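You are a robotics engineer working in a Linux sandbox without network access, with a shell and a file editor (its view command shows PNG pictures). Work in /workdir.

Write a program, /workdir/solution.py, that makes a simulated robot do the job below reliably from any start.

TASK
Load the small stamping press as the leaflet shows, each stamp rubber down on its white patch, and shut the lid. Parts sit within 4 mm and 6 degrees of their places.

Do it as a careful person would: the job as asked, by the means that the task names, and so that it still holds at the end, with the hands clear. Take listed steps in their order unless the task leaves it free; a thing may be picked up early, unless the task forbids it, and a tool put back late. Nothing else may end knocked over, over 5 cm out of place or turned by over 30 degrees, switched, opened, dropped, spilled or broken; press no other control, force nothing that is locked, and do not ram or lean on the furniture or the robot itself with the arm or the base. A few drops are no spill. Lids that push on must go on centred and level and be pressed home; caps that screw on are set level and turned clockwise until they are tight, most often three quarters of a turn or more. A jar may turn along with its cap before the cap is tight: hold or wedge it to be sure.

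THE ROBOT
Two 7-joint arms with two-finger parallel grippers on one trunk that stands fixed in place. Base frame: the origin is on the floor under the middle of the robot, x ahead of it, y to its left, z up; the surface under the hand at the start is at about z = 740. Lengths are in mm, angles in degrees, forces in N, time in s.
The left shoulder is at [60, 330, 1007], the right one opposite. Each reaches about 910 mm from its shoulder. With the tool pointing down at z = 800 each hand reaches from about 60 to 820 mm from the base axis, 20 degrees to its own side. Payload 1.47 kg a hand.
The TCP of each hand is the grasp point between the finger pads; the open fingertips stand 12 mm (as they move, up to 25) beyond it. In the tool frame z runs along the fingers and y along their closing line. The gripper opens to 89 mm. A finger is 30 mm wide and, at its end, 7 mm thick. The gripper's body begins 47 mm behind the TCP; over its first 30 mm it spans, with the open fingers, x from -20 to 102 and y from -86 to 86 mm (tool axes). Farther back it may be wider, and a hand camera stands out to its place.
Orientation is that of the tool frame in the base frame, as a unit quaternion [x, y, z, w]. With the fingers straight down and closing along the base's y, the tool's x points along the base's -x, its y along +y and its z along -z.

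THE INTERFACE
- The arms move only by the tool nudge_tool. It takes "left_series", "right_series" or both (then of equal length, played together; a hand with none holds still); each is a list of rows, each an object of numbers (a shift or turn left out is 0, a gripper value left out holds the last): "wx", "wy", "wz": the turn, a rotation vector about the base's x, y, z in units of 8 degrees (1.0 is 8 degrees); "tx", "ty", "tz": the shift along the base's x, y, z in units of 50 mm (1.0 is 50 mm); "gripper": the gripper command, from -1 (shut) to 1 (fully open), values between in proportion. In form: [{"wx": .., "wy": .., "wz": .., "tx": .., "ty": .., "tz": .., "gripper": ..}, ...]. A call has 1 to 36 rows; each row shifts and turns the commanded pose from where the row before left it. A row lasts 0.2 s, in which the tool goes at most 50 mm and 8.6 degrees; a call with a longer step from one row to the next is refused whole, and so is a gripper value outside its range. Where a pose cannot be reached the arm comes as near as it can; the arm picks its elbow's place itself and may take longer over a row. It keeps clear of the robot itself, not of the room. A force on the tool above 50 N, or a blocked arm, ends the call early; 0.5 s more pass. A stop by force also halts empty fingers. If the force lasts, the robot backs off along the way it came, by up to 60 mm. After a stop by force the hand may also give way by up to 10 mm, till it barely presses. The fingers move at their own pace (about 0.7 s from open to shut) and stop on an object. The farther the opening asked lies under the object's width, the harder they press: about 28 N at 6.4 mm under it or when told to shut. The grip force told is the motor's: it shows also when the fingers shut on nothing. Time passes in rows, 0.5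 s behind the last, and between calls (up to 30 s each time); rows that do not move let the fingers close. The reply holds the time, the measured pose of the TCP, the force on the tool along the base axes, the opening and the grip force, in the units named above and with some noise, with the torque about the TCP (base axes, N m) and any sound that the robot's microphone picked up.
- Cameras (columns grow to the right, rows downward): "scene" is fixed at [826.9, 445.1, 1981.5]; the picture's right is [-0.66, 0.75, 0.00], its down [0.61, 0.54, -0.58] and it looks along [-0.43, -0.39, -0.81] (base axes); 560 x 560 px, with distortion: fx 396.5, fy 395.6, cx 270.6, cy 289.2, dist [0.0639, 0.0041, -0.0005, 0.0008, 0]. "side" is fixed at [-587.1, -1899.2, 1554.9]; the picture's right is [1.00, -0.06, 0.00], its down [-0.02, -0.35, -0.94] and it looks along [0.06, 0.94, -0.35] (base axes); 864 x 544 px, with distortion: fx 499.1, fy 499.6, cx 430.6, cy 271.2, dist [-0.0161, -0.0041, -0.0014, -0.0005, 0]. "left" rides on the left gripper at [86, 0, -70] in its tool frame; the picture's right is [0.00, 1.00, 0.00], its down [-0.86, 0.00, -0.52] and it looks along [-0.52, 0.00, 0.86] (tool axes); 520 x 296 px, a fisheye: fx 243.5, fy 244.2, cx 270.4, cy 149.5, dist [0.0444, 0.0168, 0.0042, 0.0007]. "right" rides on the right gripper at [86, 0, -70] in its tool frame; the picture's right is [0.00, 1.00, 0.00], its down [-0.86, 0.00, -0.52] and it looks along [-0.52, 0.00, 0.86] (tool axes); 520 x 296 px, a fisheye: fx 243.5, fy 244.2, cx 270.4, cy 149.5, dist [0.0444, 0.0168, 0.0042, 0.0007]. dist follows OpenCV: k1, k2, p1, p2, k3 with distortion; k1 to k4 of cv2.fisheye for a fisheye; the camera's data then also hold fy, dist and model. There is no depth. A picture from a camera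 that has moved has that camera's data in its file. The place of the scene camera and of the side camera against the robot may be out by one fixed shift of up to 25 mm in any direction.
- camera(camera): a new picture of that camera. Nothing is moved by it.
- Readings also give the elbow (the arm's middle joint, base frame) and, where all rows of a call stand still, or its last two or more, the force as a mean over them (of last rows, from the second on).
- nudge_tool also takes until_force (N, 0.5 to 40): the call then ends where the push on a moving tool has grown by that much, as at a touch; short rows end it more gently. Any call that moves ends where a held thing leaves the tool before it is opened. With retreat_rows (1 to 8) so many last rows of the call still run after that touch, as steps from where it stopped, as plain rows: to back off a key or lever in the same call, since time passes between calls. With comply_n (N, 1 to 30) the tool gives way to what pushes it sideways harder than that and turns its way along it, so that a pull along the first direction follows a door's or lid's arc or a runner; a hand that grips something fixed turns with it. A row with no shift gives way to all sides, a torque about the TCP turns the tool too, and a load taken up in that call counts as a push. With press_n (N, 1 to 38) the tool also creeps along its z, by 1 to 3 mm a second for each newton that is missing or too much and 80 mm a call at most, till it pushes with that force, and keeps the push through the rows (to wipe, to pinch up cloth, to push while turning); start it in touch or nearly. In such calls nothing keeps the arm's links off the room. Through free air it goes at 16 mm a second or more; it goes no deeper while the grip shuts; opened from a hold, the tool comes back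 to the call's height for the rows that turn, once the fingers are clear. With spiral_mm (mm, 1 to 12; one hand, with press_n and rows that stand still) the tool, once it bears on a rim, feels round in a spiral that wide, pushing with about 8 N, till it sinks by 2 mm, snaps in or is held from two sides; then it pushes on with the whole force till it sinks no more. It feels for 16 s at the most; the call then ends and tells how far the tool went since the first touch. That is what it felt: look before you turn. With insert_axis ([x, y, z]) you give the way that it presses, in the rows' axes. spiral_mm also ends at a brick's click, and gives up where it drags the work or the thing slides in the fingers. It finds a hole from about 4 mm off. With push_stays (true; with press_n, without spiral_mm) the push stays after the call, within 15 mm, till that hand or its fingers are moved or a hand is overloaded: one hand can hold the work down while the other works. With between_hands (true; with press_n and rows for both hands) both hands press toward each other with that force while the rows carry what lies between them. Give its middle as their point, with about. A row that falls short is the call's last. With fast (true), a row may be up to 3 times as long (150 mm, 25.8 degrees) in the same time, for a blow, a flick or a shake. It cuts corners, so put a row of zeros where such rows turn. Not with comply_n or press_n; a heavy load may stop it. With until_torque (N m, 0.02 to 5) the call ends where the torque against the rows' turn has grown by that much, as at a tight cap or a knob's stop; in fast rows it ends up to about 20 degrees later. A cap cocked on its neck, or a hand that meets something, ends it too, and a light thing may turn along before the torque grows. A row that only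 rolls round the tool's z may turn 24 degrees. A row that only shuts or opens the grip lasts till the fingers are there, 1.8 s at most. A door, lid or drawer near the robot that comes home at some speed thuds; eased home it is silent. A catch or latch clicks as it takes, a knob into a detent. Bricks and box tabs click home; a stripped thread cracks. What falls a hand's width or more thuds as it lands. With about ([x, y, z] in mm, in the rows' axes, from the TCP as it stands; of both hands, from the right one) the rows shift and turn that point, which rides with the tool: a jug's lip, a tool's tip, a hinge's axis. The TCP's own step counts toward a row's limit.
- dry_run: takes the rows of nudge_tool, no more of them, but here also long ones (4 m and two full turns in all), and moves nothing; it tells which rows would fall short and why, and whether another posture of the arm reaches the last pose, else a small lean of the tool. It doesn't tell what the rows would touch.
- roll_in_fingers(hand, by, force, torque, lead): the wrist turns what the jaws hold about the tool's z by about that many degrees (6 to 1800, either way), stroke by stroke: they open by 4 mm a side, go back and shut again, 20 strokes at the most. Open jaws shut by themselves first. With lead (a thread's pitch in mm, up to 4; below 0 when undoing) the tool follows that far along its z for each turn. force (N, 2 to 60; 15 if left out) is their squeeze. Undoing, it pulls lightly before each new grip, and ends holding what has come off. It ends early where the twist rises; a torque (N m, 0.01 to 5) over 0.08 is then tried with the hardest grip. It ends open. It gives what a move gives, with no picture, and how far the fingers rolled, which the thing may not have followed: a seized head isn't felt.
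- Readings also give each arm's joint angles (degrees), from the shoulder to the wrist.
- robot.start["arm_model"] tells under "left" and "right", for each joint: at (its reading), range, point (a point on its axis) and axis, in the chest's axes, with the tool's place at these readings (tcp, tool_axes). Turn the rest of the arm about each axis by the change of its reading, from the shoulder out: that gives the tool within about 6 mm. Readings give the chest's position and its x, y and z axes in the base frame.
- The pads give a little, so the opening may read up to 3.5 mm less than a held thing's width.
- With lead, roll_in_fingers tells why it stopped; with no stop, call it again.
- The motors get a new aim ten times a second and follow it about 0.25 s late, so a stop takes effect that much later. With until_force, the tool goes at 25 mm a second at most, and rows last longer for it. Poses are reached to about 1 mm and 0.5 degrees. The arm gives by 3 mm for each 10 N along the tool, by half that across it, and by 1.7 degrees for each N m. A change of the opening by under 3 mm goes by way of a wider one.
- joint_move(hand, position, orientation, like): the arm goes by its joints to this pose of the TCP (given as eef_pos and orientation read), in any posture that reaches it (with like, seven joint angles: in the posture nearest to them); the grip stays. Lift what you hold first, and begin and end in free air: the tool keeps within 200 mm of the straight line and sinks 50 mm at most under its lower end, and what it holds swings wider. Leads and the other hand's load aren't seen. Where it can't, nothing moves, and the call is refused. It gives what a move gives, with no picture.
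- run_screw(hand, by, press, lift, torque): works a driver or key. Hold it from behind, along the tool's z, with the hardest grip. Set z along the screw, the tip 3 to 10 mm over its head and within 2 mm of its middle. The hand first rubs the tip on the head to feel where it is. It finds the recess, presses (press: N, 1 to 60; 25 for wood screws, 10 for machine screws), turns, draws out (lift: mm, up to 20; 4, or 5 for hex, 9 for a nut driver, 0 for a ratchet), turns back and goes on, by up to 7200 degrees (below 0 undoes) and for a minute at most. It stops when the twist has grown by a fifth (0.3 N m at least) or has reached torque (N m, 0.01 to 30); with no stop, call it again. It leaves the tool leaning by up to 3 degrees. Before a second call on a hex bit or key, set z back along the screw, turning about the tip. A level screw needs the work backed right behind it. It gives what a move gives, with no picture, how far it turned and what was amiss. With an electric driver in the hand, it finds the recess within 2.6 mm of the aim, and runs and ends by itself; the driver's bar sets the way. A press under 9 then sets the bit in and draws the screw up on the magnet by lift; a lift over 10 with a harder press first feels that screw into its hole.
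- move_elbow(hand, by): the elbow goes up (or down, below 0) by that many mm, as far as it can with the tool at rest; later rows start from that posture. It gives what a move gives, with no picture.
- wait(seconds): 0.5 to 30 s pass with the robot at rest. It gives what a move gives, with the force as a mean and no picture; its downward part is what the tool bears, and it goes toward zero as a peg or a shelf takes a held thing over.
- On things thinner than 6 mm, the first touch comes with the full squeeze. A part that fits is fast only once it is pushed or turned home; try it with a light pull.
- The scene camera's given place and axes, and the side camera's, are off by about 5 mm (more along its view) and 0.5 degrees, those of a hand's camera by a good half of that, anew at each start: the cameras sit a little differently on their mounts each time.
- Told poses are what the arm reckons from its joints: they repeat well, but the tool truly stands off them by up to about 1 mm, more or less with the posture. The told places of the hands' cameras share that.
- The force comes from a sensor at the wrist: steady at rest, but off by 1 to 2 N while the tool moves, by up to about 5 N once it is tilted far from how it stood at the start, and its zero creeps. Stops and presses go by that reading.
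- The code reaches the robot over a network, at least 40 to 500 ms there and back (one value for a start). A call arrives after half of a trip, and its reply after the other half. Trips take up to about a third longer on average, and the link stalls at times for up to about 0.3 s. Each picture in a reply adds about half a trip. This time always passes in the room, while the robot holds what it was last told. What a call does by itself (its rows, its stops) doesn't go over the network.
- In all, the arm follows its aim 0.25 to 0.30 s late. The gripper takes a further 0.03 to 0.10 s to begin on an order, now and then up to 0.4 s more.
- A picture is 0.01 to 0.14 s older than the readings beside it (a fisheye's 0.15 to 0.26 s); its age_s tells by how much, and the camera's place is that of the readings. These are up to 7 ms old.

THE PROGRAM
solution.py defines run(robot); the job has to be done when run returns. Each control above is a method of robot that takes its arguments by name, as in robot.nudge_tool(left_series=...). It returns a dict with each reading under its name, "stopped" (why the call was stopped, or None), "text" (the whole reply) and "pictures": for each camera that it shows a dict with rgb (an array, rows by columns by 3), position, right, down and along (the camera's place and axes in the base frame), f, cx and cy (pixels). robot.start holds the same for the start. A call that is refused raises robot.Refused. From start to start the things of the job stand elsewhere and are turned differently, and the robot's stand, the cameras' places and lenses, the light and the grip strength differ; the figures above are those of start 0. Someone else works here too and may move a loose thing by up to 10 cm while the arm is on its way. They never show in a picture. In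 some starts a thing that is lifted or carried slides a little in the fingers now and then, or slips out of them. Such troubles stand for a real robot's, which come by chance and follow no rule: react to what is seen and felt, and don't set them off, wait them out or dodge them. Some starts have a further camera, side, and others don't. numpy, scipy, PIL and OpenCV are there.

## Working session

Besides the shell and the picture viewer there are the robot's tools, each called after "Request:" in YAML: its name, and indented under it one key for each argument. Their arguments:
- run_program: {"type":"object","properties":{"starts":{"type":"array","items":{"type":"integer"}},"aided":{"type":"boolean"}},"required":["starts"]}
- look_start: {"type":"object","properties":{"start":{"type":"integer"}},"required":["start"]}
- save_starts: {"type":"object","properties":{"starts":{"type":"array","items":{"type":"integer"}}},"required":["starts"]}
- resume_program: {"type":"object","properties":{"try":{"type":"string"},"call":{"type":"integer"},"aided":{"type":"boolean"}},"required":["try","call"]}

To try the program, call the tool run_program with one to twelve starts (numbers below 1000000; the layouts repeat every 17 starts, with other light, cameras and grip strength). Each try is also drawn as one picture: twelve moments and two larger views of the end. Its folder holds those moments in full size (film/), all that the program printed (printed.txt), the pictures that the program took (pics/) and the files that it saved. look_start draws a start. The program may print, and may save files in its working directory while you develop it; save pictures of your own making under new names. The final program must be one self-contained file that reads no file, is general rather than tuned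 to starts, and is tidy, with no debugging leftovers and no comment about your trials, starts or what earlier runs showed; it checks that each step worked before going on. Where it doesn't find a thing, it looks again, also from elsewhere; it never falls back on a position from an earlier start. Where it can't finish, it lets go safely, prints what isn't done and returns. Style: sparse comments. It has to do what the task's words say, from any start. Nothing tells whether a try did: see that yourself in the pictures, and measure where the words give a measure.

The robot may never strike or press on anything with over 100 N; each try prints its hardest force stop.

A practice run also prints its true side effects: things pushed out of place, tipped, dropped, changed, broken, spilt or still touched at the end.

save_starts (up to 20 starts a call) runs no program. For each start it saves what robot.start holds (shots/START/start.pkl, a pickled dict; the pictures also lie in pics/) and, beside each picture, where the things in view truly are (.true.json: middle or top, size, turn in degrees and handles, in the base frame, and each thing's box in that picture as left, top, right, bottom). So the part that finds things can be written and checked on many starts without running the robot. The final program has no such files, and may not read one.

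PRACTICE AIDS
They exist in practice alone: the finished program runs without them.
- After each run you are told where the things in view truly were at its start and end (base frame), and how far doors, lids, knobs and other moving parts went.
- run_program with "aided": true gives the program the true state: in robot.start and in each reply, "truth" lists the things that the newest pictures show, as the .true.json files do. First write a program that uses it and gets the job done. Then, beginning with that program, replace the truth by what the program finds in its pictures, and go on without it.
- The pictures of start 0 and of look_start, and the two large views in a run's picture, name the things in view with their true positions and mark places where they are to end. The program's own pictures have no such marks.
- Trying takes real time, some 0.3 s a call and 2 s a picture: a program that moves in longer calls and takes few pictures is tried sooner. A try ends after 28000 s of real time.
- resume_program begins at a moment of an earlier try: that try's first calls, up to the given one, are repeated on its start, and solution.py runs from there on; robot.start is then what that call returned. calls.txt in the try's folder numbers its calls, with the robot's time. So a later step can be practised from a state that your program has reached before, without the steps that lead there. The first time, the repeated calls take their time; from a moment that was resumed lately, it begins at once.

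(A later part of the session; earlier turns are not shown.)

View /workdir/v/a.png

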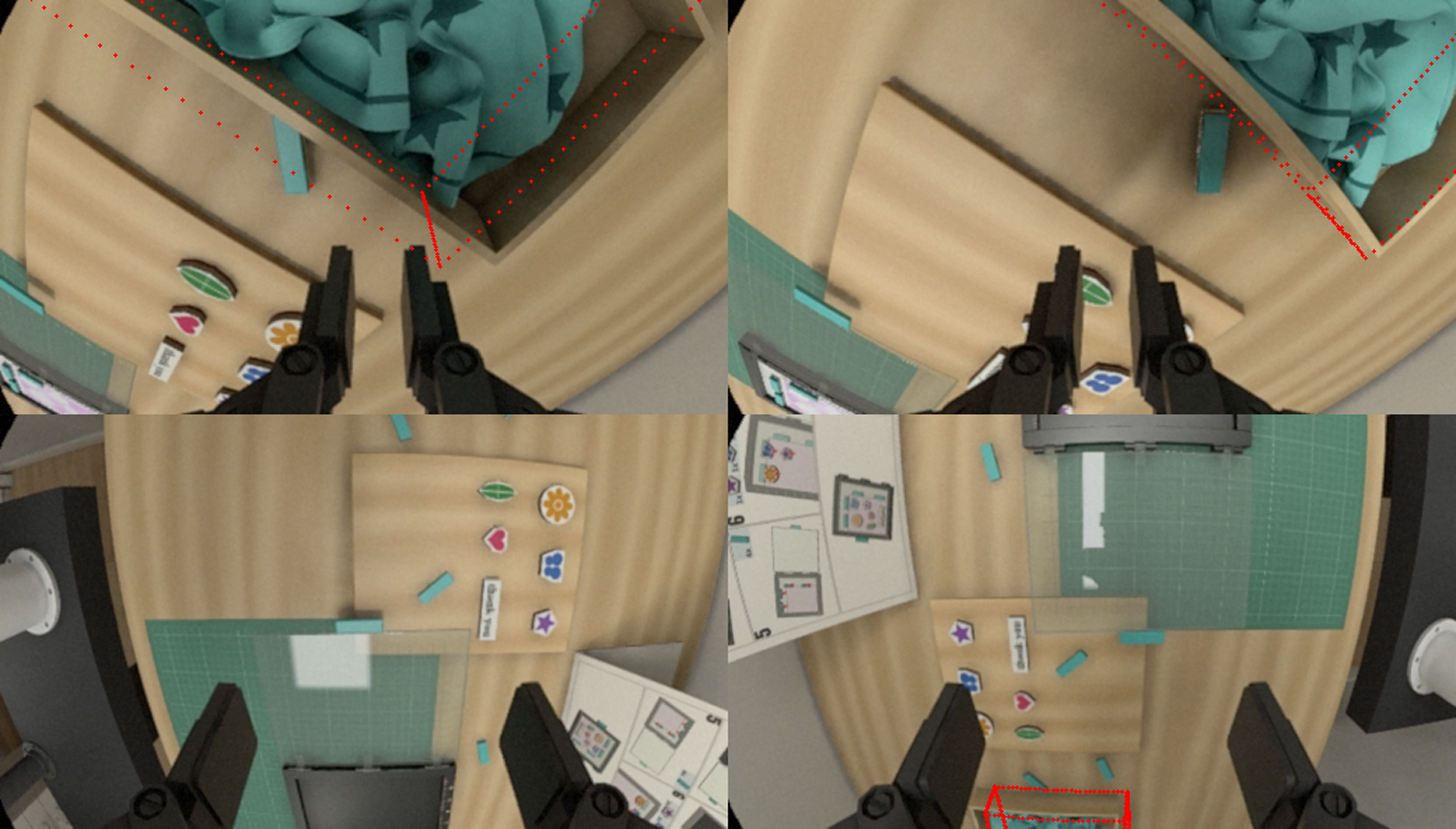

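```bash
cd /workdir; cat mk.sh; wc -l dev/p*.py; cat dev/p2e.py
```

```text
cd /workdir; cat dev/p1.py dev/p2a.py dev/p2.py dev/p2c.py dev/p2d.py dev/p2e.py dev/p3*.py "$@" > solution.py; python3 -m pyflakes solution.py 2>/dev/null | head; python3 -c "import ast;ast.parse(open('solution.py').read())"
  428 dev/p1.py
  250 dev/p2.py
   42 dev/p2a.py
  209 dev/p2c.py
   45 dev/p2d.py
  136 dev/p2e.py
  368 dev/p3.py
  115 dev/p3b.py
  409 dev/p3c.py
 2002 total


# ---------------------------------------------------------------- where the small parts go and how they are held

CARD_TOP, CORNERED = 750.3, Pose.flat(*(CARD.half[:2] - WELL))
HINGE, LID_TOP, OPEN, RAISED = vec(96, 0, 759), 766.0, 178.0, 45.0
TAB, TAB_HALF = vec(-194, 0, 2.8), (7, 24, 4)


@dataclass(eq=False)
class Place:
    """Where a part belongs, measured from the middle of the card."""
    kind: Kind
    pose: Pose


PLACES = [Place(kind, Pose.flat(x, y, CARD_TOP + (3 if kind is MAGNET else 4), yaw)) for kind, x, y, yaw in (
    (MAGNET, -26, 87, 0), (MAGNET, 29, 87, 0), (MAGNET, 63, 45, 90), (MAGNET, 63, -45, 90),
    (STAR, 31.3, 3.7, 0), (BUTTERFLY, 29.4, 55.3, -15), (DAISY, -21.8, 42.4, 0),
    (GREETING, 2.2, -58.3, 0), (LEAF, -35.2, -15.9, 20), (HEART, -0.9, -16.3, 0))]
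KINDS = list(dict.fromkeys(place.kind for place in PLACES))


class Column:
    """The room in and under a convex body."""

    def __init__(self, corners):
        self.sides, self.top = ConvexHull(corners[:, :2]).equations, corners[:, 2].max()

    def beside(self, points):
        return (points[..., :2] @ self.sides[:, :2].T + self.sides[:, 2]).max(-1)

    def distance(self, points):
        return np.maximum(self.beside(points), points[..., 2] - self.top).min()


@cache
def finger_points(opening):
    rings = [(x, y * thick, up) for up, thick in ((0, 7), (5, 7), (11, 13), (18, 13), (30, 16))
             for x in range(-15, 16, 3) for y in (0, 0.5, 1)]
    return np.array([(x, s * (opening / 2 + y), tip_reach(opening) - up) for x, y, up in rings for s in (-1, 1)])


def lowest_corner(R, opening):
    """The point between the fingertips' lowest corners, in the tool frame."""
    return vec(-15 * np.sign(R[2, 0].round(3)), 0, tip_reach(opening))


@dataclass
class Grip:
    tool: Pose
    width: float
    cost: float


@dataclass(eq=False)
class Part:
    kind: Kind
    pose: Pose
    score: float = 1.0
    blocked: tuple = ()
    doubted: bool = False

    @property
    def on_side(self):
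        return abs(self.pose.R[2, 1]) > 0.7

    @property
    def tilted(self):
        return np.abs(self.pose.R[2]).max() < cos(3)

    def corners(self, pose=None):
        return (pose or self.pose) @ np.array([(*xy, z) for xy in self.kind.shape for z in (-4, 4)])

    def grip(self, closing, lean=0.0, offset=0.0):
        """The fingers close along that direction, lean about it and end a little above the part's foot."""
        resting = Pose(np.zeros(3), rot(X, 90 * np.sign(self.pose.R[2, 1]) * self.on_side))
        corners, level = self.corners(resting), rot(Z, closing - 90)
        R, span = level @ rot(Y, lean) @ DOWN, corners @ level[:, 1]
        corner = lowest_corner(R, np.ptp(span))
        p = level @ vec(offset, (span.max() + span.min()) / 2, 0) - R @ (corner * (min(1, abs(lean) / 35), 1, 1))
        p[2] = corners[:, 2].min() + self.kind.tip_gap - R[2] @ corner
        cost = abs(lean) / 12 + abs(offset) / 9 + (self.kind is MAGNET and closing % 180 == 0) * 2
        return Grip(resting.inv @ Pose(p, R), round(np.ptp(span)), cost)

    def grips(self):
        def ways(closing):
            length = np.ptp(self.corners(Pose.flat(0, 0, 0, -closing))[:, 1])
            edgy = [(0, length / 2 + 8), (0, length / 4 + 9), (30, length / 2 - 5), (30, 5 - length / 2)] if self.blocked else []
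            return [(0, 0)] + [(s * lean, s * offset) for lean, offset in [(0, 9), (15, 0), (30, 0), (42, 0)] + edgy for s in (-1, 1)]

        return [self.grip(closing + turn, *way) for closing in self.kind.grips for turn in (0, 180) for way in ways(closing)]

    def risk(self, fingers):
        """How likely fingers at those points are stopped by an unseen straight step that stopped the earlier ones."""
        def stopped(points):
            low = points[points[:, 2] < self.corners()[:, 2].min() + 9]
            beyond = (low @ sides).max(0, initial=-np.inf) - (self.corners() @ sides).max(0)
            return ramp(beyond - np.arange(0, 18, 1.5)[:, None], -1.5, 1)

        if not self.blocked:
            return 0.0
        sides = np.array([rot(Z, turn) @ X for turn in range(0, 360, 10)]).T
        weight = np.prod([stopped(points) + 0.003 for points in self.blocked], 0)
        return (weight * stopped(fingers)).sum() / weight.sum()


@dataclass
class Move:
    arm: Arm
    q: np.ndarray
    grip: Grip
    goal: Pose
    opening: float
    height: float


def carried(take, put, grip, height):
    """Tool poses for a carry with the part's middle at that height."""
    return [tool + Z * (height - (tool @ grip.tool.inv).p[2]) for tool in (take, put)]


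def levelled(pose):
    """Takes a slight tilt for an error of measurement."""
    up = pose.R[:, np.abs(pose.R[2]).argmax()]
    axis = np.cross(up * np.sign(up[2]), Z)
    return pose if np.linalg.norm(axis) > sin(7) else Pose(pose.p, rot(axis, np.degrees(1)) @ pose.R)


def plain(view, points):
    """Where a level grid of 5 mm shows nothing but bare table, mat or board for 45 mm around."""
    looks = cv2.GaussianBlur(np.dstack([view.hue, 0.3 * view.logs.mean(2)]), (0, 0), 1.5)
    values, seen = view.sample(points, looks)
    disc = cv2.getStructuringElement(cv2.MORPH_ELLIPSE, (19, 19))
    even = (cv2.morphologyEx(values, cv2.MORPH_GRADIENT, disc) < 0.14).all(-1)
    return even & (cv2.erode(np.uint8(seen), disc) > 0) & (view.sample(points, grey(view))[0] < 0.5)
```

```bash
cd /workdir; cat dev/p3c.py
```

```text
# ---------------------------------------------------------------- the magnets and stamps

class Parts:
    def __init__(self, bench, lid):
        self.bench, self.lid = bench, lid
        self.known, self.placed, self.mistaken, self.last_seen = [], bench.placed, [], {}
        for view in bench.overview:
            if view.arm is bench.left:
                self.spot(view, view.onto(view.centre, TABLE), 320)
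        pointed = [part for part in self.known if part.kind in (HEART, BUTTERFLY)]
        if pointed:
            self.last_seen = dict.fromkeys(KINDS, max(pointed, key=lambda p: p.score).pose)
        for part in self.known:
            part.pose = self.as_before(part.kind, part.pose)
        TRACE("known", bench.left, [(p.kind.name[2:7], round(p.score, 2), *p.pose.p[:2].round().tolist()) for p in self.known])

    # what lies where

    def as_before(self, kind, pose):
        """Of the poses that look the same, the one that keeps a stamp's top side."""
        return kind.like(pose, self.last_seen.get(kind, pose))

    def loose(self, kind=None):
        return [part for part in self.known if part not in self.placed.values() and kind in (None, part.kind)]

    def goal(self, place):
        return self.bench.press @ self.bench.card @ place.pose

    def aside(self, place):
        """A magnet comes down this far beside its place, so as not to land on the card, and then slides up to it."""
        return self.bench.press.R @ np.abs(place.pose.R[:, 1]) * 3 * (place.kind is MAGNET)

    def in_well(self, point):
        return (np.abs(self.bench.press.inv @ point)[:2] < FRAME).all()

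    def from_lid(self, points):
        return np.min([Column(box.corners()).beside(points) for box in self.bench.lid_boxes(OPEN)], 0)

    def covered(self, part, margin=2.0):
        on_lid = part.pose.p[2] > RIM + 2
        return not on_lid and self.from_lid(part.corners()).min() < margin

    def columns(self, without=None):
        """What the fingers have to keep clear of."""
        boxes = [Box(self.bench.press @ Pose.flat(*(side * (FRAME + WELL) / 2), RIM - 8), (*np.where(side, 8, FRAME), 8))
                 for side in np.r_[np.eye(2), -np.eye(2)]]
        boxes += [self.bench.room["bin"], *(self.bench.lid_boxes(OPEN) if self.bench.lid_angle == OPEN else ())]
        return [Column(thing.corners()) for thing in boxes + self.known if thing and thing is not without]

    def look_alike(self, kind, points):
        """Whether the points meet the leaflet's pictures, the napkins or the lid's teal tab."""
        tab = self.bench.lid_boxes(self.bench.lid_angle)[1] if kind is MAGNET else None
        return any(box.distance(points).min() < 2 for box in (self.bench.room["leaflet"], self.bench.room["bin"], tab) if box)

    def spot(self, view, near, radius):
        """Notes the missing parts that the view shows."""
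        near = np.r_[near[:2], TABLE + 8]
        for kind in dict.fromkeys(place.kind for place in PLACES if place not in self.placed):
            for score, pose in kind.spot(view, near, radius, 1.75)[:10]:
                if self.look_alike(kind, np.linspace(pose.p + 4 * Z, view.camera().p, 150)):
                    continue
                if any(k is kind and np.linalg.norm(pose.p - p) < 12 for k, p in self.mistaken):
                    continue
                rivals = [part for part in self.known if part.pose.gap(pose)[0] < 16]
                if all(score > part.score for part in rivals):
                    self.known = [part for part in self.known if part not in rivals] + [Part(kind, self.as_before(kind, pose), score)]
        for kind in KINDS:
            for part in sorted(self.loose(kind), key=lambda p: -p.score)[6 if kind is MAGNET else 2:]:
                self.known.remove(part)

    def look_around(self, point, turn=180):
        view = self.bench.look_over(point, turn, 260)
        if view is not None:
            self.spot(view, point, 230)
            TRACE("around", view.arm, point[:2], [(p.kind.name[2:7], round(p.score, 2), *p.pose.p[:2].round().tolist()) for p in self.loose() if p.score < 1])

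    def close_views(self, part, turn):
        """Two pictures from either side of the part."""
        point, options = part.pose.p, []
        for rank, arm in enumerate(self.bench.arms_for(point)):
            for lean, flip in itertools.product((0, 20, 35), (0, 180)):
                if not options or min(option[0] for option in options) > 2 * rank + lean / 20:
                    R = outward(arm, point, lean) @ rot(Z, part.pose.yaw + turn + flip) @ DOWN
                    tools = [Pose(point + R @ vec(-22, side, -75), R) for side in (-45, 45)]
                    plan = arm.plan(tools, 89)
                    if plan:
                        options.append((plan[0] + 2 * rank + lean / 20, arm, plan[1], tools))
        if not options:
            return None
        _, arm, q, tools = min(options, key=lambda option: option[0])
        arm.travel(tools[0], q)
        first = arm.look()
        arm.follow(tools[1])
        return [first, arm.look()]

    def inspect(self, part):
        """Measures the part and its neighbours from close by; forgets what is not there."""
        for turn in (0, 50, -70):
            views = self.close_views(part, turn)
            found = views and locate(views, part.kind, part.pose, 30)
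            TRACE("inspect", views and views[0].arm, part.kind.name, found and (found[0].p, round(found[0].yaw), found[0].R[2], round(found[1], 2)))
            if found:
                break
        if not found or self.look_alike(part.kind, found[0].p) or any(
                other.pose.gap(found[0])[0] < 6 for other in self.placed.values() if other is not part):
            self.known.remove(part)
            return False
        part.blocked = part.blocked if part.pose.gap(found[0])[0] < 5 else ()
        part.pose, part.score = levelled(found[0]), 1.0
        for other in self.loose():
            if other is not part and other.score < 1 and other.pose.gap(part.pose)[0] < 65:
                found = locate(views, other.kind, other.pose, 15)
                if found and found[0].gap(part.pose)[0] > 6:
                    other.pose, other.score = levelled(found[0]), 1.0
                elif other.score < 0.7:
                    self.known.remove(other)
        return True

    def find(self, kind):
        """A loose part of that kind, freshly measured."""
        rounds = [self.bench.press.p] + [vec(x, y, 0) for x, y in ((620, 220), (580, 430), (420, 280), (720, 60), (430, 20))]
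        spots, self.mistaken = [*rounds, "lid", vec(740, 380, 0), vec(560, -220, 0), "again", *rounds], []
        for step in range(40):
            if self.loose(kind):
                part = min(self.loose(kind), key=lambda p: (p.score < 0.65, self.covered(p, 20), not self.in_well(p.pose.p), -p.score))
                likely = part.score > 0.65
                if self.inspect(part):
                    return part
                self.mistaken.append((kind, part.pose.p))
                if likely:
                    self.look_around(part.pose.p)
            elif not spots:
                break
            elif not isinstance(spot := spots.pop(0), str):
                self.look_around(spot, 180 if step % 2 else 110)
            elif spot == "lid":
                self.uncover()
            else:
                self.mistaken = []
        raise Trouble(f"{kind.name} is not to be found")

    @cached_property
    def bare(self):
        points = plane((530, 150), (250, 350), 5, TABLE)
        return points[np.any([plain(view, points) for view in self.bench.overview], 0)]

    def clearings(self, near):
        """Free spots of the bench, the nearest first."""
        room = [Column(box.corners()) for box in self.bench.room.values() if box] + self.columns()
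        spots = self.bare[np.min([column.beside(self.bare) for column in room] + [self.from_lid(self.bare) - 10], 0) > 50]
        spots = spots[np.argsort(np.linalg.norm((spots - near)[:, :2], axis=1))]
        for _ in range(14):
            if len(spots):
                yield spots[0]
                spots = spots[np.linalg.norm(spots - spots[0], axis=1) > 70]

    # moving one part

    def plan(self, part, goals, grips=None):
        """The handiest way to bring the part to one of the goals, or None. The fingers swing wide as they let go."""
        columns, options, best = self.columns(part), [], (np.inf, None)
        if part.pose.p[2] > RIM + 2:
            columns = [column for column in columns if column.top > part.pose.p[2]]
        for grip in grips or part.grips():
            fingers, take = finger_points(grip.width + 5), part.pose @ grip.tool
            spare = min([9] + [column.distance(take @ fingers) for column in columns])
            risk = 15 * part.risk(take @ fingers)
            for goal in goals if spare > -0.5 else ():
                gap, swing = (min([9] + [column.distance(goal @ grip.tool @ points) for column in columns])
                              for points in (fingers, finger_points(grip.width + 14)))
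                if gap > 0:
                    cost = (grip.cost + risk + max(0, 5 - spare) / 2 + max(0, 2 - gap) + max(0, 1 - swing)
                            + abs(part.pose.gap(goal)[1]) / 360)
                    options.append((cost, grip, goal, grip.width + 5 + np.clip(2 * spare - 3, 0, 0 if part.blocked else 4)))
        for cost, grip, goal, opening in sorted(options, key=lambda option: option[0]):
            if cost > best[0] - 0.3:
                break
            take, put, height = part.pose @ grip.tool, goal @ grip.tool, self.carry_height(part.pose.p, goal.p)
            for rank, arm in enumerate(self.bench.arms_for(part.pose.p)):
                plan = arm.plan([take + Z * 40, take, *carried(take, put, grip, height), put, put + Z * 45], opening)
                if plan and cost + plan[0] + rank < best[0]:
                    best = cost + plan[0] + rank, Move(arm, plan[1], grip, goal, opening, height)
        return best[1]

    def carry_height(self, start, end):
        """As low as the way allows."""
        tall = [box for box in self.bench.room.values() if box and box.top > LID_TOP + 6]
        for height in (max(783, start[2] + 15), 835):
            way = np.linspace(np.r_[start[:2], height], np.r_[end[:2], height], 30)
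            if all(d.min() >= min(42, d[0] - 2, d[-1] - 2) for d in (box.distance(way) for box in tall)):
                return height
        return 900

    @staticmethod
    def refit(view, part):
        """The part's pose in one picture, or None if it is not about where it was."""
        pose, share = fit_marks([view], part.pose, part.kind.marks, (4, 4, 0, 0, 0, 4), (5, 3, 2))
        TRACE("refit", view.arm, part.kind.name, share, *part.pose.gap(pose))
        return pose if share > 0.5 else None

    def pick(self, part, move):
        """Returns the tool's pose at the grip."""
        arm, grip, take = move.arm, move.grip, part.pose @ move.grip.tool
        arm.grip(move.opening)
        arm.travel(take + Z * 40, move.q)
        pose = self.refit(arm.look(), part)
        part.doubted = not part.doubted and (pose is None or part.pose.gap(pose)[0] > 3)
        if part.doubted:
            raise Miss(f"{part.kind.name} is no longer there")
        arm.follow(take + Z * 20, speed=60)
        arm.trim(take + Z * 20)
        if arm.follow(take + Z * 9, speed=12, guard=2) or arm.touch(-Z * 18, speed=5) is not None:
            floor = arm.pose.p[2] + part.kind.tip_gap - take.p[2]
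        else:
            floor = 0.0
        TRACE("down", arm, floor, grip.width, move.opening, grip.cost)
        if floor < 4.5:
            take += Z * min(max(floor, -1.5), floor / 2 + 1)
            arm.follow(take, speed=15)
            if -4.5 < arm.grip(0) - grip.width < 2.5:
                arm.loaded = True
                TRACE("held", arm)
                return take
            arm.grip(move.opening)
        part.blocked += (take @ finger_points(move.opening),)
        arm.follow(arm.aim + Z * 45, speed=60)
        raise Miss(f"the fingers got no hold of {part.kind.name}")

    def hold_check(self, part, move, stop):
        arm = move.arm
        if stop or arm.opening < move.grip.width - 5:
            TRACE("lost", arm, stop)
            part.pose = Pose.flat(*(arm.pose @ move.grip.tool.inv).p[:2], TABLE + 8, (arm.pose @ move.grip.tool.inv).yaw)
            self.last_seen[part.kind], arm.loaded = part.pose, arm.opening >= move.grip.width - 5
            arm.let_go()
            raise Miss(f"{part.kind.name} slipped from the fingers")

    def set_down(self, part, move, put, unsure, aside=0.0):
        """Lets the part go where it touches down. Returns False, still holding it, if it touches much too early."""
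        arm = move.arm
        if arm.follow(put + aside + Z * unsure, speed=15, guard=2) and arm.opening > move.grip.width - 5:
            return False
        arm.touch(-Z * (unsure + 5), speed=3, force=1.5)
        TRACE("landed", arm, arm.force)
        if np.any(aside):
            arm.follow(arm.aim + (put.p - arm.aim.p) * (1, 1, 0), speed=3, guard=2)
        TRACE("put", arm, arm.pose.p - put.p, arm.force)
        self.hold_check(part, move, None)
        part.pose, part.blocked = Pose(arm.pose.p, put.R) @ move.grip.tool.inv, ()
        self.last_seen[part.kind] = part.pose
        arm.grip(arm.opening + 5)
        arm.loaded = False
        arm.follow(arm.aim + Z * 12, speed=20)
        arm.follow(arm.aim + Z * 38, speed=100)
        return True

    def shift(self, part, move, aside=0.0):
        arm, grip, in_press = move.arm, move.grip, self.in_well(move.goal.p)
        relative = self.bench.press.inv @ move.goal
        take, put = self.pick(part, move), move.goal @ grip.tool
        lifted, hover = carried(take, put, grip, move.height)
        self.hold_check(part, move, arm.follow(take + Z * 8, speed=20, guard=15) or arm.follow(lifted, hover, speed=120))
        free = True
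        if in_press:
            free = self.bench.track_press(arm.look()) and move.goal.gap(self.bench.press @ relative)[0] < 15
            TRACE("hover", arm, free)
            put = self.bench.press @ relative @ grip.tool
        if free:
            self.hold_check(part, move, arm.follow(put + aside + Z * 20, speed=40))
            arm.trim(put + aside + Z * 20)
            if self.set_down(part, move, put, 6 if in_press else 14, aside):
                part.pose.p[2] = move.goal.p[2] if in_press else part.pose.p[2]
                return
        self.hold_check(part, move, arm.follow(hover, lifted, speed=120))
        if not self.set_down(part, move, take, 6):
            arm.let_go()
        self.bench.see_press()
        raise Miss(f"the place for {part.kind.name} was not free")

    # moving parts out of awkward places

    def set_aside(self, part, near, suits=lambda moved: True):
        for spot in self.clearings(near):
            lying = rot(Z, part.pose.yaw) @ rot(X, 90 * np.sign(part.pose.R[2, 1]) * part.on_side)
            goals = [Pose(spot + Z * (6 if part.on_side else 4), rot(Z, turn) @ lying) for turn in (0, 90, -90)]
            move = self.plan(part, goals)
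            if move and suits(move.goal):
                self.shift(part, move)
                return True
        return False

    def topple(self, part):
        """Tips a magnet that lies on its side so far that it falls flat when let go."""
        side = np.sign(part.pose.R[2, 1])
        for spot in self.clearings(part.pose.p):
            goals = [Pose(spot + Z * 7.5, rot(Z, yaw) @ rot(X, side * 35)) for yaw in range(0, 360, 45)]
            move = not part.blocked and self.plan(part, goals, [part.grip(90 + 90 * side, 0, -10)])
            if move:
                self.shift(part, move)
                part.pose = Pose.flat(*part.pose.p[:2], part.pose.p[2] - 3.5, part.pose.yaw)
                return True
        return self.set_aside(part, vec(480, 250, 0))

    def uncover(self):
        """Moves away what lies under the open lid."""
        hidden = [part.pose.p for part in self.loose() if self.covered(part, 30)]
        point = np.mean(hidden or [self.bench.lid_boxes(OPEN)[1].pose.p], 0)
        with suppress(Miss), self.lid.raised(point):
            self.mistaken = []
            self.look_around(point)
            self.look_around(self.bench.lid_frame(OPEN) @ (0.75 * TAB), 150)
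            for _ in range(10):
                hidden = [part for part in self.loose() if self.covered(part, 30)]
                if not hidden:
                    break
                part = max(hidden, key=lambda p: (-len(p.blocked), p.score))
                with suppress(Miss):
                    if self.inspect(part) and self.covered(part, 30) and not self.set_aside(part, part.pose.p):
                        self.known.remove(part)
                        self.mistaken.append((part.kind, part.pose.p))

    # the places

    def sits(self, part, place, within):
        """Measured both from the card and from the press."""
        card, goal = self.bench.press @ self.bench.card, self.goal(place)
        distance, turn = np.abs([true.gap(part.kind.like(part.pose, true))
                                 for true in (card @ place.pose, self.bench.press @ CORNERED @ place.pose)]).max(0)
        overlap = -Box(card + Z * CARD_TOP, (*CARD.half[:2], 20)).distance(part.corners()).min() if part.kind is MAGNET else 0
        TRACE("sits", None, part.kind.name, distance, turn, part.pose.p[2] - goal.p[2], overlap)
        return (distance < within and turn < 1.5 * within and overlap < 1.8
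                and not part.tilted and abs(part.pose.p[2] - goal.p[2]) < 3)

    def check(self, view, part, place, within):
        pose = self.refit(view, part)
        part.pose = pose or part.pose
        return (pose and self.sits(part, place, within)) or (self.inspect(part) and self.sits(part, place, within))

    def fill(self, place):
        for attempt in range(12):
            try:
                part = self.find(place.kind)
                goals = [self.goal(place) @ Pose.flat(0, 0, 0, turn) for turn in ((0, 180) if place.kind is MAGNET else (0,))]
                move = not (self.covered(part) or part.on_side or part.tilted or part.blocked) and self.plan(part, goals)
                if move:
                    self.shift(part, move, self.aside(place))
                    view = move.arm.look()
                    self.bench.track_press(view)
                    if self.check(view, part, place, min(2.8 + 0.1 * attempt, 3.1)):
                        self.placed[place] = part
                        return
                elif not self.covered(part) and (self.topple(part) if part.on_side else self.relay(part, goals)):
                    continue
                elif self.covered(part, 30):
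                    self.uncover()
                else:
                    raise Trouble(f"{place.kind.name} cannot be brought to its place")
            except Miss as miss:
                TRACE("miss", None, str(miss))
        raise Trouble(f"{place.kind.name} does not stay in its place")

    def relay(self, part, goals):
        """Puts the part where it can be gripped anew, perhaps by the other hand."""
        def suits(pose):
            known, self.known = self.known, [other for other in self.known if other is not part]
            move, self.known = self.plan(Part(part.kind, pose), goals), known
            return move is not None

        return self.set_aside(part, vec(460, (part.pose.p[1] + goals[0].p[1]) / 2, 0), suits)

    def load(self, places):
        for _ in range(3):
            for place in places:
                if place not in self.placed:
                    self.fill(place)
            view = self.bench.see_press()
            for place, part in list(self.placed.items()):
                if not self.check(view, part, place, 3.4):
                    del self.placed[place]
            if len(self.placed) == len(places):
                return
        raise Trouble("the parts do not stay in their places")


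def run(robot):
    bench = Bench(robot)
    lid, steps = Lid(bench), ["foam pad", "grid sheet", "card", "magnets", "stamps", "shutting the lid"]
    TRACE("start", bench)
    try:
        bench.survey()
        sheets = Sheets(bench)
        for sheet in (PAD, GRID, CARD):
            sheets.load(sheet)
            steps.pop(0)
        parts = Parts(bench, lid)
        parts.load(PLACES[:4])
        sheets.corner_card(2.2)
        steps.pop(0)
        parts.load(PLACES)
        steps.pop(0)
        lid.turn_to(0.0)
        print("The press is loaded and shut.")
    except (Trouble, robot.Refused) as trouble:
        print(f"Not done: {', '.join(steps)} ({trouble}).")
    for arm in (bench.left, bench.right):
        with suppress(Trouble, robot.Refused):
            arm.let_go()
```

```bash
cd /workdir; cat dev/p1.py
```

```text
"""Loads the small stamping press as its leaflet shows and shuts the lid.

Lengths are in mm and angles in degrees. The press frame has its origin in the middle of the well,
x toward the hinge and the red dot at (-x, -y); heights are always those of the base frame.
"""
import itertools
from contextlib import contextmanager, suppress
from dataclasses import dataclass
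from functools import cache, cached_property

import cv2
import numpy as np
from scipy import ndimage
from scipy.optimize import least_squares
from scipy.spatial import ConvexHull
from scipy.spatial.transform import Rotation

X, Y, Z = np.eye(3)
DOWN = np.diag([-1.0, 1.0, -1.0])
TABLE = 740.0
CAMERA_AT, WRIST = np.array([86.0, 0.0, -70.0]), np.array([0.0, 0.0, -247.0])


class Trouble(Exception):
    """A step that could not be carried out."""


class Miss(Trouble):
    """A try that failed and may be repeated after a new look."""


# ---------------------------------------------------------------- geometry

def vec(*values):
    return np.array(values, float)


def unit(v):
    return np.asarray(v, float) / np.linalg.norm(v)


def rot(axis, degrees):
    return cv2.Rodrigues(np.asarray(axis, float) * np.radians(degrees))[0]


def turn_of(R):
    return np.degrees(Rotation.from_matrix(R).as_rotvec())


def wrap(angle, period=360.0):
    return (angle + period / 2) % period - period / 2


def heading(v):
    return float(np.degrees(np.arctan2(v[1], v[0])))


def cos(degrees):
    return np.cos(np.radians(degrees))


def sin(degrees):
    return np.sin(np.radians(degrees))


@dataclass
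class Pose:
    p: np.ndarray
    R: np.ndarray

    @staticmethod
    def flat(x, y, z=0.0, yaw=0.0):
        return Pose(vec(x, y, z), rot(Z, yaw))

    def __matmul__(self, other):
        if isinstance(other, Pose):
            return Pose(self.p + self.R @ other.p, self.R @ other.R)
        return np.asarray(other, float) @ self.R.T + self.p

    def __add__(self, shift):
        return Pose(self.p + shift, self.R)

    @property
    def inv(self):
        return Pose(-self.R.T @ self.p, self.R.T)

    @property
    def yaw(self):
        return heading(self.R[:, 0])

    def toward(self, other, share):
        turn = turn_of(other.R @ self.R.T)
        return Pose(self.p + share * (other.p - self.p), rot(turn, share) @ self.R)

    def gap(self, other):
        """Horizontal distance and turn about the vertical from here to the other pose."""
        return float(np.linalg.norm((other.p - self.p)[:2])), float(wrap(other.yaw - self.yaw))


@dataclass
class Box:
    pose: Pose
    half: tuple

    def distance(self, points):
        d = np.abs(self.pose.inv @ points) - self.half
        return np.linalg.norm(np.maximum(d, 0), axis=-1) + np.minimum(d.max(-1), 0)

    def corners(self):
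        return self.pose @ (np.array(list(itertools.product((-1, 1), repeat=3))) * self.half)

    @cached_property
    def top(self):
        return self.corners()[:, 2].max()


# ---------------------------------------------------------------- the arms

def tip_reach(opening):
    """How far the fingertips stand beyond the TCP."""
    return float(np.sqrt(55.0 ** 2 - (opening / 2 - 8.5) ** 2) - 29.5)


def hand_spheres(opening):
    knuckle = [(0, s * (44 + 0.38 * opening), -42 - 0.25 * opening, 10) for s in (-1, 1)]
    return np.array(knuckle + [(0, -25, -72, 30), (0, 25, -72, 30), (0, -14, -120, 38), (0, 14, -120, 38),
                               (-42, 0, -100, 24), (0, 0, -175, 46), (0, 0, -235, 50), (88, 0, -82, 22)], float)


def finger_spheres(opening):
    return np.array([(x, s * (opening / 2 + 5), z, 9) for x in (-8, 8) for s in (-1, 1)
                     for z in (-12, tip_reach(opening) - 8)], float)


class Chain:
    """Kinematics of one arm."""

    def __init__(self, model, chest):
        self.at = np.array(model["at"])
        self.range = np.array(model["range"])
        self.points = chest @ np.array(model["point"])
        self.axes = np.array([unit(chest.R @ a) for a in model["axis"]])
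        self.tool = chest @ Pose(np.array(model["tcp"]),
                                 Rotation.from_matrix(np.array(model["tool_axes"]).T).as_matrix())
        self.shoulder = self.points[0]

    def forward(self, q):
        R, t, points, axes = np.eye(3), np.zeros(3), np.empty((7, 3)), np.empty((7, 3))
        for i, turn in enumerate(self.axes * np.radians(q - self.at)[:, None]):
            points[i], axes[i] = R @ self.points[i] + t, R @ self.axes[i]
            R = R @ cv2.Rodrigues(turn)[0]
            t = points[i] - R @ self.points[i]
        return Pose(t, R) @ self.tool, points, axes

    def inverse(self, goal, q, fixed=None):
        q = np.array(q, float)
        for _ in range(30):
            tool, points, axes = self.forward(q)
            error = np.r_[(goal.p - tool.p) / 300, cv2.Rodrigues(goal.R @ tool.R.T)[0].ravel()]
            if np.abs(error).max() < 2e-3:
                return q
            J = np.r_[np.cross(axes, tool.p - points).T / 300, axes.T]
            if fixed is not None:
                J[:, fixed] = 0
            error *= min(1.0, 0.5 / np.linalg.norm(error))
            q += np.degrees(J.T @ np.linalg.solve(J @ J.T + 2e-3 * np.eye(6), error))
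        return None

    def postures(self, goal):
        """Joint angles that reach the goal, the elbow highest first."""
        wrist = goal @ WRIST - self.shoulder
        if np.linalg.norm(wrist) > 725:
            return
        sense = np.sign(self.axes[0, 2])
        q = vec(sense * heading(wrist), np.linalg.norm(wrist) / 7 - 58, 0, 195 - np.linalg.norm(wrist) / 5, 0, 70, 0)
        tool, _, axes = self.forward(q)
        q[6] = turn_of(goal.R @ tool.R.T) @ axes[6]
        middle = self.inverse(goal, q, fixed=2)
        last = {s: q if middle is None else middle for s in (-1, 0, 1)}
        for swivel in (0, 20, -20, 40, -40, 60, -60, 80, -80):
            seed = last[np.sign(swivel)].copy()
            seed[0] -= (swivel - seed[2]) * cos(seed[1])
            seed[2] = swivel
            found = self.inverse(goal, seed, fixed=2)
            if found is not None:
                last[np.sign(swivel)] = found
                yield np.r_[found[:6], wrap(found[6])]

    def slack(self, q):
        """Degrees to the nearest joint limit or to the stretched elbow."""
        return float(min((q - self.range[:, 0]).min(), (self.range[:, 1] - q).min(), q[3] - 32))

    def spheres(self, q, hand):
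        tool, points, _ = self.forward(q)
        upper = [np.r_[points[0] + s * (points[3] - points[0]), 72] for s in (0.3, 0.65, 1.0)]
        fore = [np.r_[points[3] + s * (points[5] - points[3]), 62] for s in (0.25, 0.5, 0.75, 1.0)]
        return np.r_[upper, fore, np.c_[tool @ hand[:, :3], hand[:, 3]]]


class Arm:
    def __init__(self, robot, side, state, room):
        self.robot, self.side, self.state, self.room = robot, side, state, room
        chest = Pose(np.array(state["chest position"]), np.array(state["chest axes"]).T)
        self.chain = Chain(state["arm_model"][side], chest)
        self.aim = self.pose
        self.mount, self.gain = np.zeros(6), np.ones(3)
        self.other = None
        self.settled, self.parked, self.busy, self.loaded = True, False, False, False
        self.rest = Pose(vec(260, 390 if side == "left" else -390, 1080), rot(Z, 180) @ DOWN)
        self.rest_q = next(self.chain.postures(self.rest))

    def _read(self, name):
        return np.array(self.state[f"{self.side}_{name}"], float)

    @property
    def pose(self):
        return Pose(self._read("eef_pos"), Rotation.from_quat(self._read("orientation")).as_matrix())

    @property
    def q(self):
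        return self._read("joint angles")

    @property
    def force(self):
        return self._read("ft_force")

    @property
    def opening(self):
        return float(self._read("opening"))

    def _call(self, control, **arguments):
        reply = getattr(self.robot, control)(**arguments)
        self.state.update(reply)
        return reply

    # planning

    def body(self, q=None):
        return self.chain.spheres(self.q if q is None else q, hand_spheres(self.opening))

    def room_for(self, q, hand, beside):
        """Least distance of the arm from the room and from the spheres beside it."""
        own = self.chain.spheres(q, hand)
        apart = np.linalg.norm(own[:, None, :3] - beside[:, :3], axis=2) - own[:, 3:] - beside[:, 3]
        return min([apart.min() - 10, (own[:, 2] - own[:, 3]).min() - TABLE]
                   + [(box.distance(own[:, :3]) - own[:, 3]).min() for box in self.room.values() if box])

    def plan(self, poses, opening, beside=None):
        """The best first posture for following the poses, as (cost, first joint angles, last ones), or None."""
        if max(np.linalg.norm(pose @ WRIST - self.chain.shoulder) for pose in poses) > 725:
            return None
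        if beside is None:
            beside = self.other.body(None if self.other.busy else self.other.rest_q)
        path = [poses[0]]
        for a, b in zip(poses, poses[1:]):
            n = int(max(np.linalg.norm(b.p - a.p) / 80, np.linalg.norm(turn_of(b.R @ a.R.T)) / 40)) + 1
            path += [a.toward(b, (i + 1) / n) for i in range(n)]
        hand, best = hand_spheres(opening), None
        for box in filter(None, self.room.values()):
            spheres = np.r_[hand, finger_spheres(opening) - (0, 0, 0, 5)] if box.top > TABLE + 40 else hand
            if (box.distance(np.array([pose @ spheres[:, :3] for pose in path])) - spheres[:, 3]).min() < 5:
                return None
        for first in self.chain.postures(poses[0]):
            q, slack, room = first, 90.0, 90.0
            for pose in path:
                q = self.chain.inverse(pose, q)
                if q is None:
                    break
                slack, room = min(slack, self.chain.slack(q)), min(room, self.room_for(q, hand, beside))
                if slack < 4 or room < 5:
                    break
            else:
                cost = abs(first[2]) / 40 + max(0, 22 - slack) / 5 + max(0, 25 - room) / 10
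                if best is None or cost < best[0]:
                    best = cost, first, q
            if best is not None and best[0] <= abs(first[2]) / 40 + 0.5:
                break
        return best

    def _way_is_free(self, way, hand):
        beside, ends = self.other.body(), (way[0], way[-1])
        least = min([15] + [self.room_for(q, hand, beside) - 2 for q in ends])
        for a, b in zip(way, way[1:]):
            floor = min([TABLE + 45] + [(s[:, 2] - s[:, 3]).min() - 2 for s in (self.chain.spheres(q, hand) for q in (a, b))])
            for share in np.linspace(0, 1, int(np.abs(b - a).max() / 6) + 3)[1:]:
                q = a + share * (b - a)
                s = self.chain.spheres(q, hand)
                if (s[:, 2] - s[:, 3]).min() < floor or self.room_for(q, hand, beside) < least:
                    return False
        return True

    def _raised(self, q, rise):
        tool = self.chain.forward(q)[0]
        out = (tool.p - self.chain.shoulder) * (1, 1, 0)
        raised = self.chain.inverse(tool + (Z * rise - unit(out) * 0.6 * rise * (np.linalg.norm(out) > 480)), q)
        return raised if raised is not None and self.chain.slack(raised) > 1 else None

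    def _ways(self, q):
        """Lists of postures to pass through on the way to q, the simplest first."""
        for rises in sorted(itertools.product((0, 50, 120, 200), repeat=2), key=sum):
            vias = [self._raised(end, rise) for end, rise in zip((self.q, q), rises) if rise]
            if all(via is not None for via in vias):
                yield vias
        lifts = [via for via in (self._raised(end, 50) for end in (self.q, q)) if via is not None]
        noise = np.random.default_rng(0)
        for i in range(120):
            via = self.q + noise.uniform(0.2, 0.8) * (q - self.q) + noise.normal(0, 10 + i / 4, 7)
            if self.chain.slack(via) > 8:
                yield [via]
                yield lifts[:1] + [via] + lifts[1:]

    # moving

    def travel(self, goal, q, load=()):
        """Goes through free air to the goal, in the posture q. The load is given as spheres in the tool frame."""
        if goal is not self.rest and not self.other.busy:
            self.other.park()
        hand = np.vstack([hand_spheres(self.opening), finger_spheres(self.opening), *load])
        for vias in self._ways(q):
            if self._way_is_free([self.q] + vias + [q], hand):
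                try:
                    for via in vias:
                        self._joint_move(self.chain.forward(via)[0], via)
                    self._joint_move(goal, q)
                    return
                except self.robot.Refused:
                    continue
        raise Trouble(f"the {self.side} arm finds no free way")

    def park(self):
        if not self.parked:
            self.travel(self.rest, self.rest_q)
            self.parked = True

    def _joint_move(self, goal, q):
        reply = self._call("joint_move", hand=self.side, position=goal.p.tolist(),
                           orientation=Rotation.from_matrix(goal.R).as_quat().tolist(), like=q.tolist())
        self.aim, self.settled, self.parked = self.pose if reply["stopped"] else goal, False, False
        if reply["stopped"]:
            raise Trouble(f"the {self.side} arm was stopped on its way: {reply['stopped']}")

    def reach(self, *choices):
        """Goes to the first of the poses that can be reached and opens the fingers out of the camera's way."""
        for goal in choices:
            plan = self.plan([goal], 89)
            if plan is not None:
                self.travel(goal, plan[1])
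                if self.opening < 85:
                    self.grip(89)
                return True
        return False

    def follow(self, *poses, speed=150.0, guard=None):
        """Moves the tool straight through the poses. Returns why it was stopped, or None."""
        rows = []
        for a, b in zip((self.aim,) + poses, poses):
            shift, turn = b.p - a.p, turn_of(b.R @ a.R.T)
            n = int(max(np.linalg.norm(shift) / (0.2 * speed), np.linalg.norm(turn) / 8)) + 1
            rows += [dict(zip(("tx", "ty", "tz", "wx", "wy", "wz"), (np.r_[shift / 50, turn / 8] / n).tolist()))] * n
        extra = {} if guard is None else {"until_force": guard}
        self.settled = self.parked = False
        for i in range(0, len(rows), 36):
            reply = self._call("nudge_tool", **{f"{self.side}_series": rows[i:i + 36]}, **extra)
            if reply["stopped"]:
                self.aim = self.pose
                return reply["stopped"]
        self.aim = poses[-1] if np.linalg.norm(poses[-1].p - self.pose.p) < 4 else self.pose
        return None

    def trim(self, goal, within=0.5):
        """Takes out what the last move left over."""
        for _ in range(3):
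            now = self.pose
            turn = goal.R @ now.R.T
            if np.linalg.norm(goal.p - now.p) < within and np.linalg.norm(turn_of(turn)) < 0.3:
                break
            self.follow(Pose(self.aim.p + 0.8 * (goal.p - now.p), rot(turn_of(turn), 0.8) @ self.aim.R), speed=30)
            self.aim = goal

    def touch(self, shift, speed=6.0, force=2.0):
        """Feels its way along the shift. Returns how far it got before a touch, or None."""
        start = self.aim
        return (self.pose.p - start.p) @ unit(shift) if self.follow(start + shift, speed=speed, guard=force) else None

    def grip(self, opening):
        self._call("nudge_tool", **{f"{self.side}_series": [{"gripper": float(np.clip(opening / 44.5 - 1, -1, 1))}]})
        return self.opening

    def let_go(self):
        """Sets down whatever is held and rises."""
        if self.loaded:
            self.touch(Z * (TABLE - self.aim.p[2]), speed=25, force=3)
            self.grip(self.opening + 8)
        self.loaded = self.busy = False
        if self.aim.p[2] < TABLE + 150:
            self.follow(self.aim + Z * 60, speed=25, guard=8)

    def look(self):
        if not self.settled:
            self._call("wait", seconds=0.5)
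            self.settled = True
        picture = self._call("camera", camera=self.side)["pictures"][self.side]
        return View(picture, self, self.pose, self.opening)


# ---------------------------------------------------------------- pictures

class View:
    """One picture of a hand camera, placed with the arm's measured camera mount."""

    def __init__(self, picture, arm, tool, opening):
        self.rgb = np.ascontiguousarray(picture["rgb"]).astype(np.float32)
        self.arm, self.tool, self.opening = arm, tool, opening
        axes = np.array([picture["right"], picture["down"], picture["along"]], float).T
        self.told = Pose(tool @ CAMERA_AT, Rotation.from_matrix(axes).as_matrix())
        self.focal = vec(picture["f"], picture.get("fy", picture["f"]))
        self.centre = vec(picture["cx"], picture["cy"])
        self.dist = np.array(picture["dist"], float)

    def camera(self, mount=None):
        mount = self.arm.mount if mount is None else mount
        return self.told @ Pose(mount[:3], rot(mount[3:], 1))

    def project(self, points, mount=None):
        q = self.camera(mount).inv @ points
        r = np.hypot(q[..., 0], q[..., 1]) + 1e-9
        t = np.minimum(np.arctan2(r, q[..., 2]), 1.5)
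        return q[..., :2] * (t * np.polyval(np.r_[self.dist[::-1], 1], t * t) / r)[..., None] * self.focal + self.centre
```

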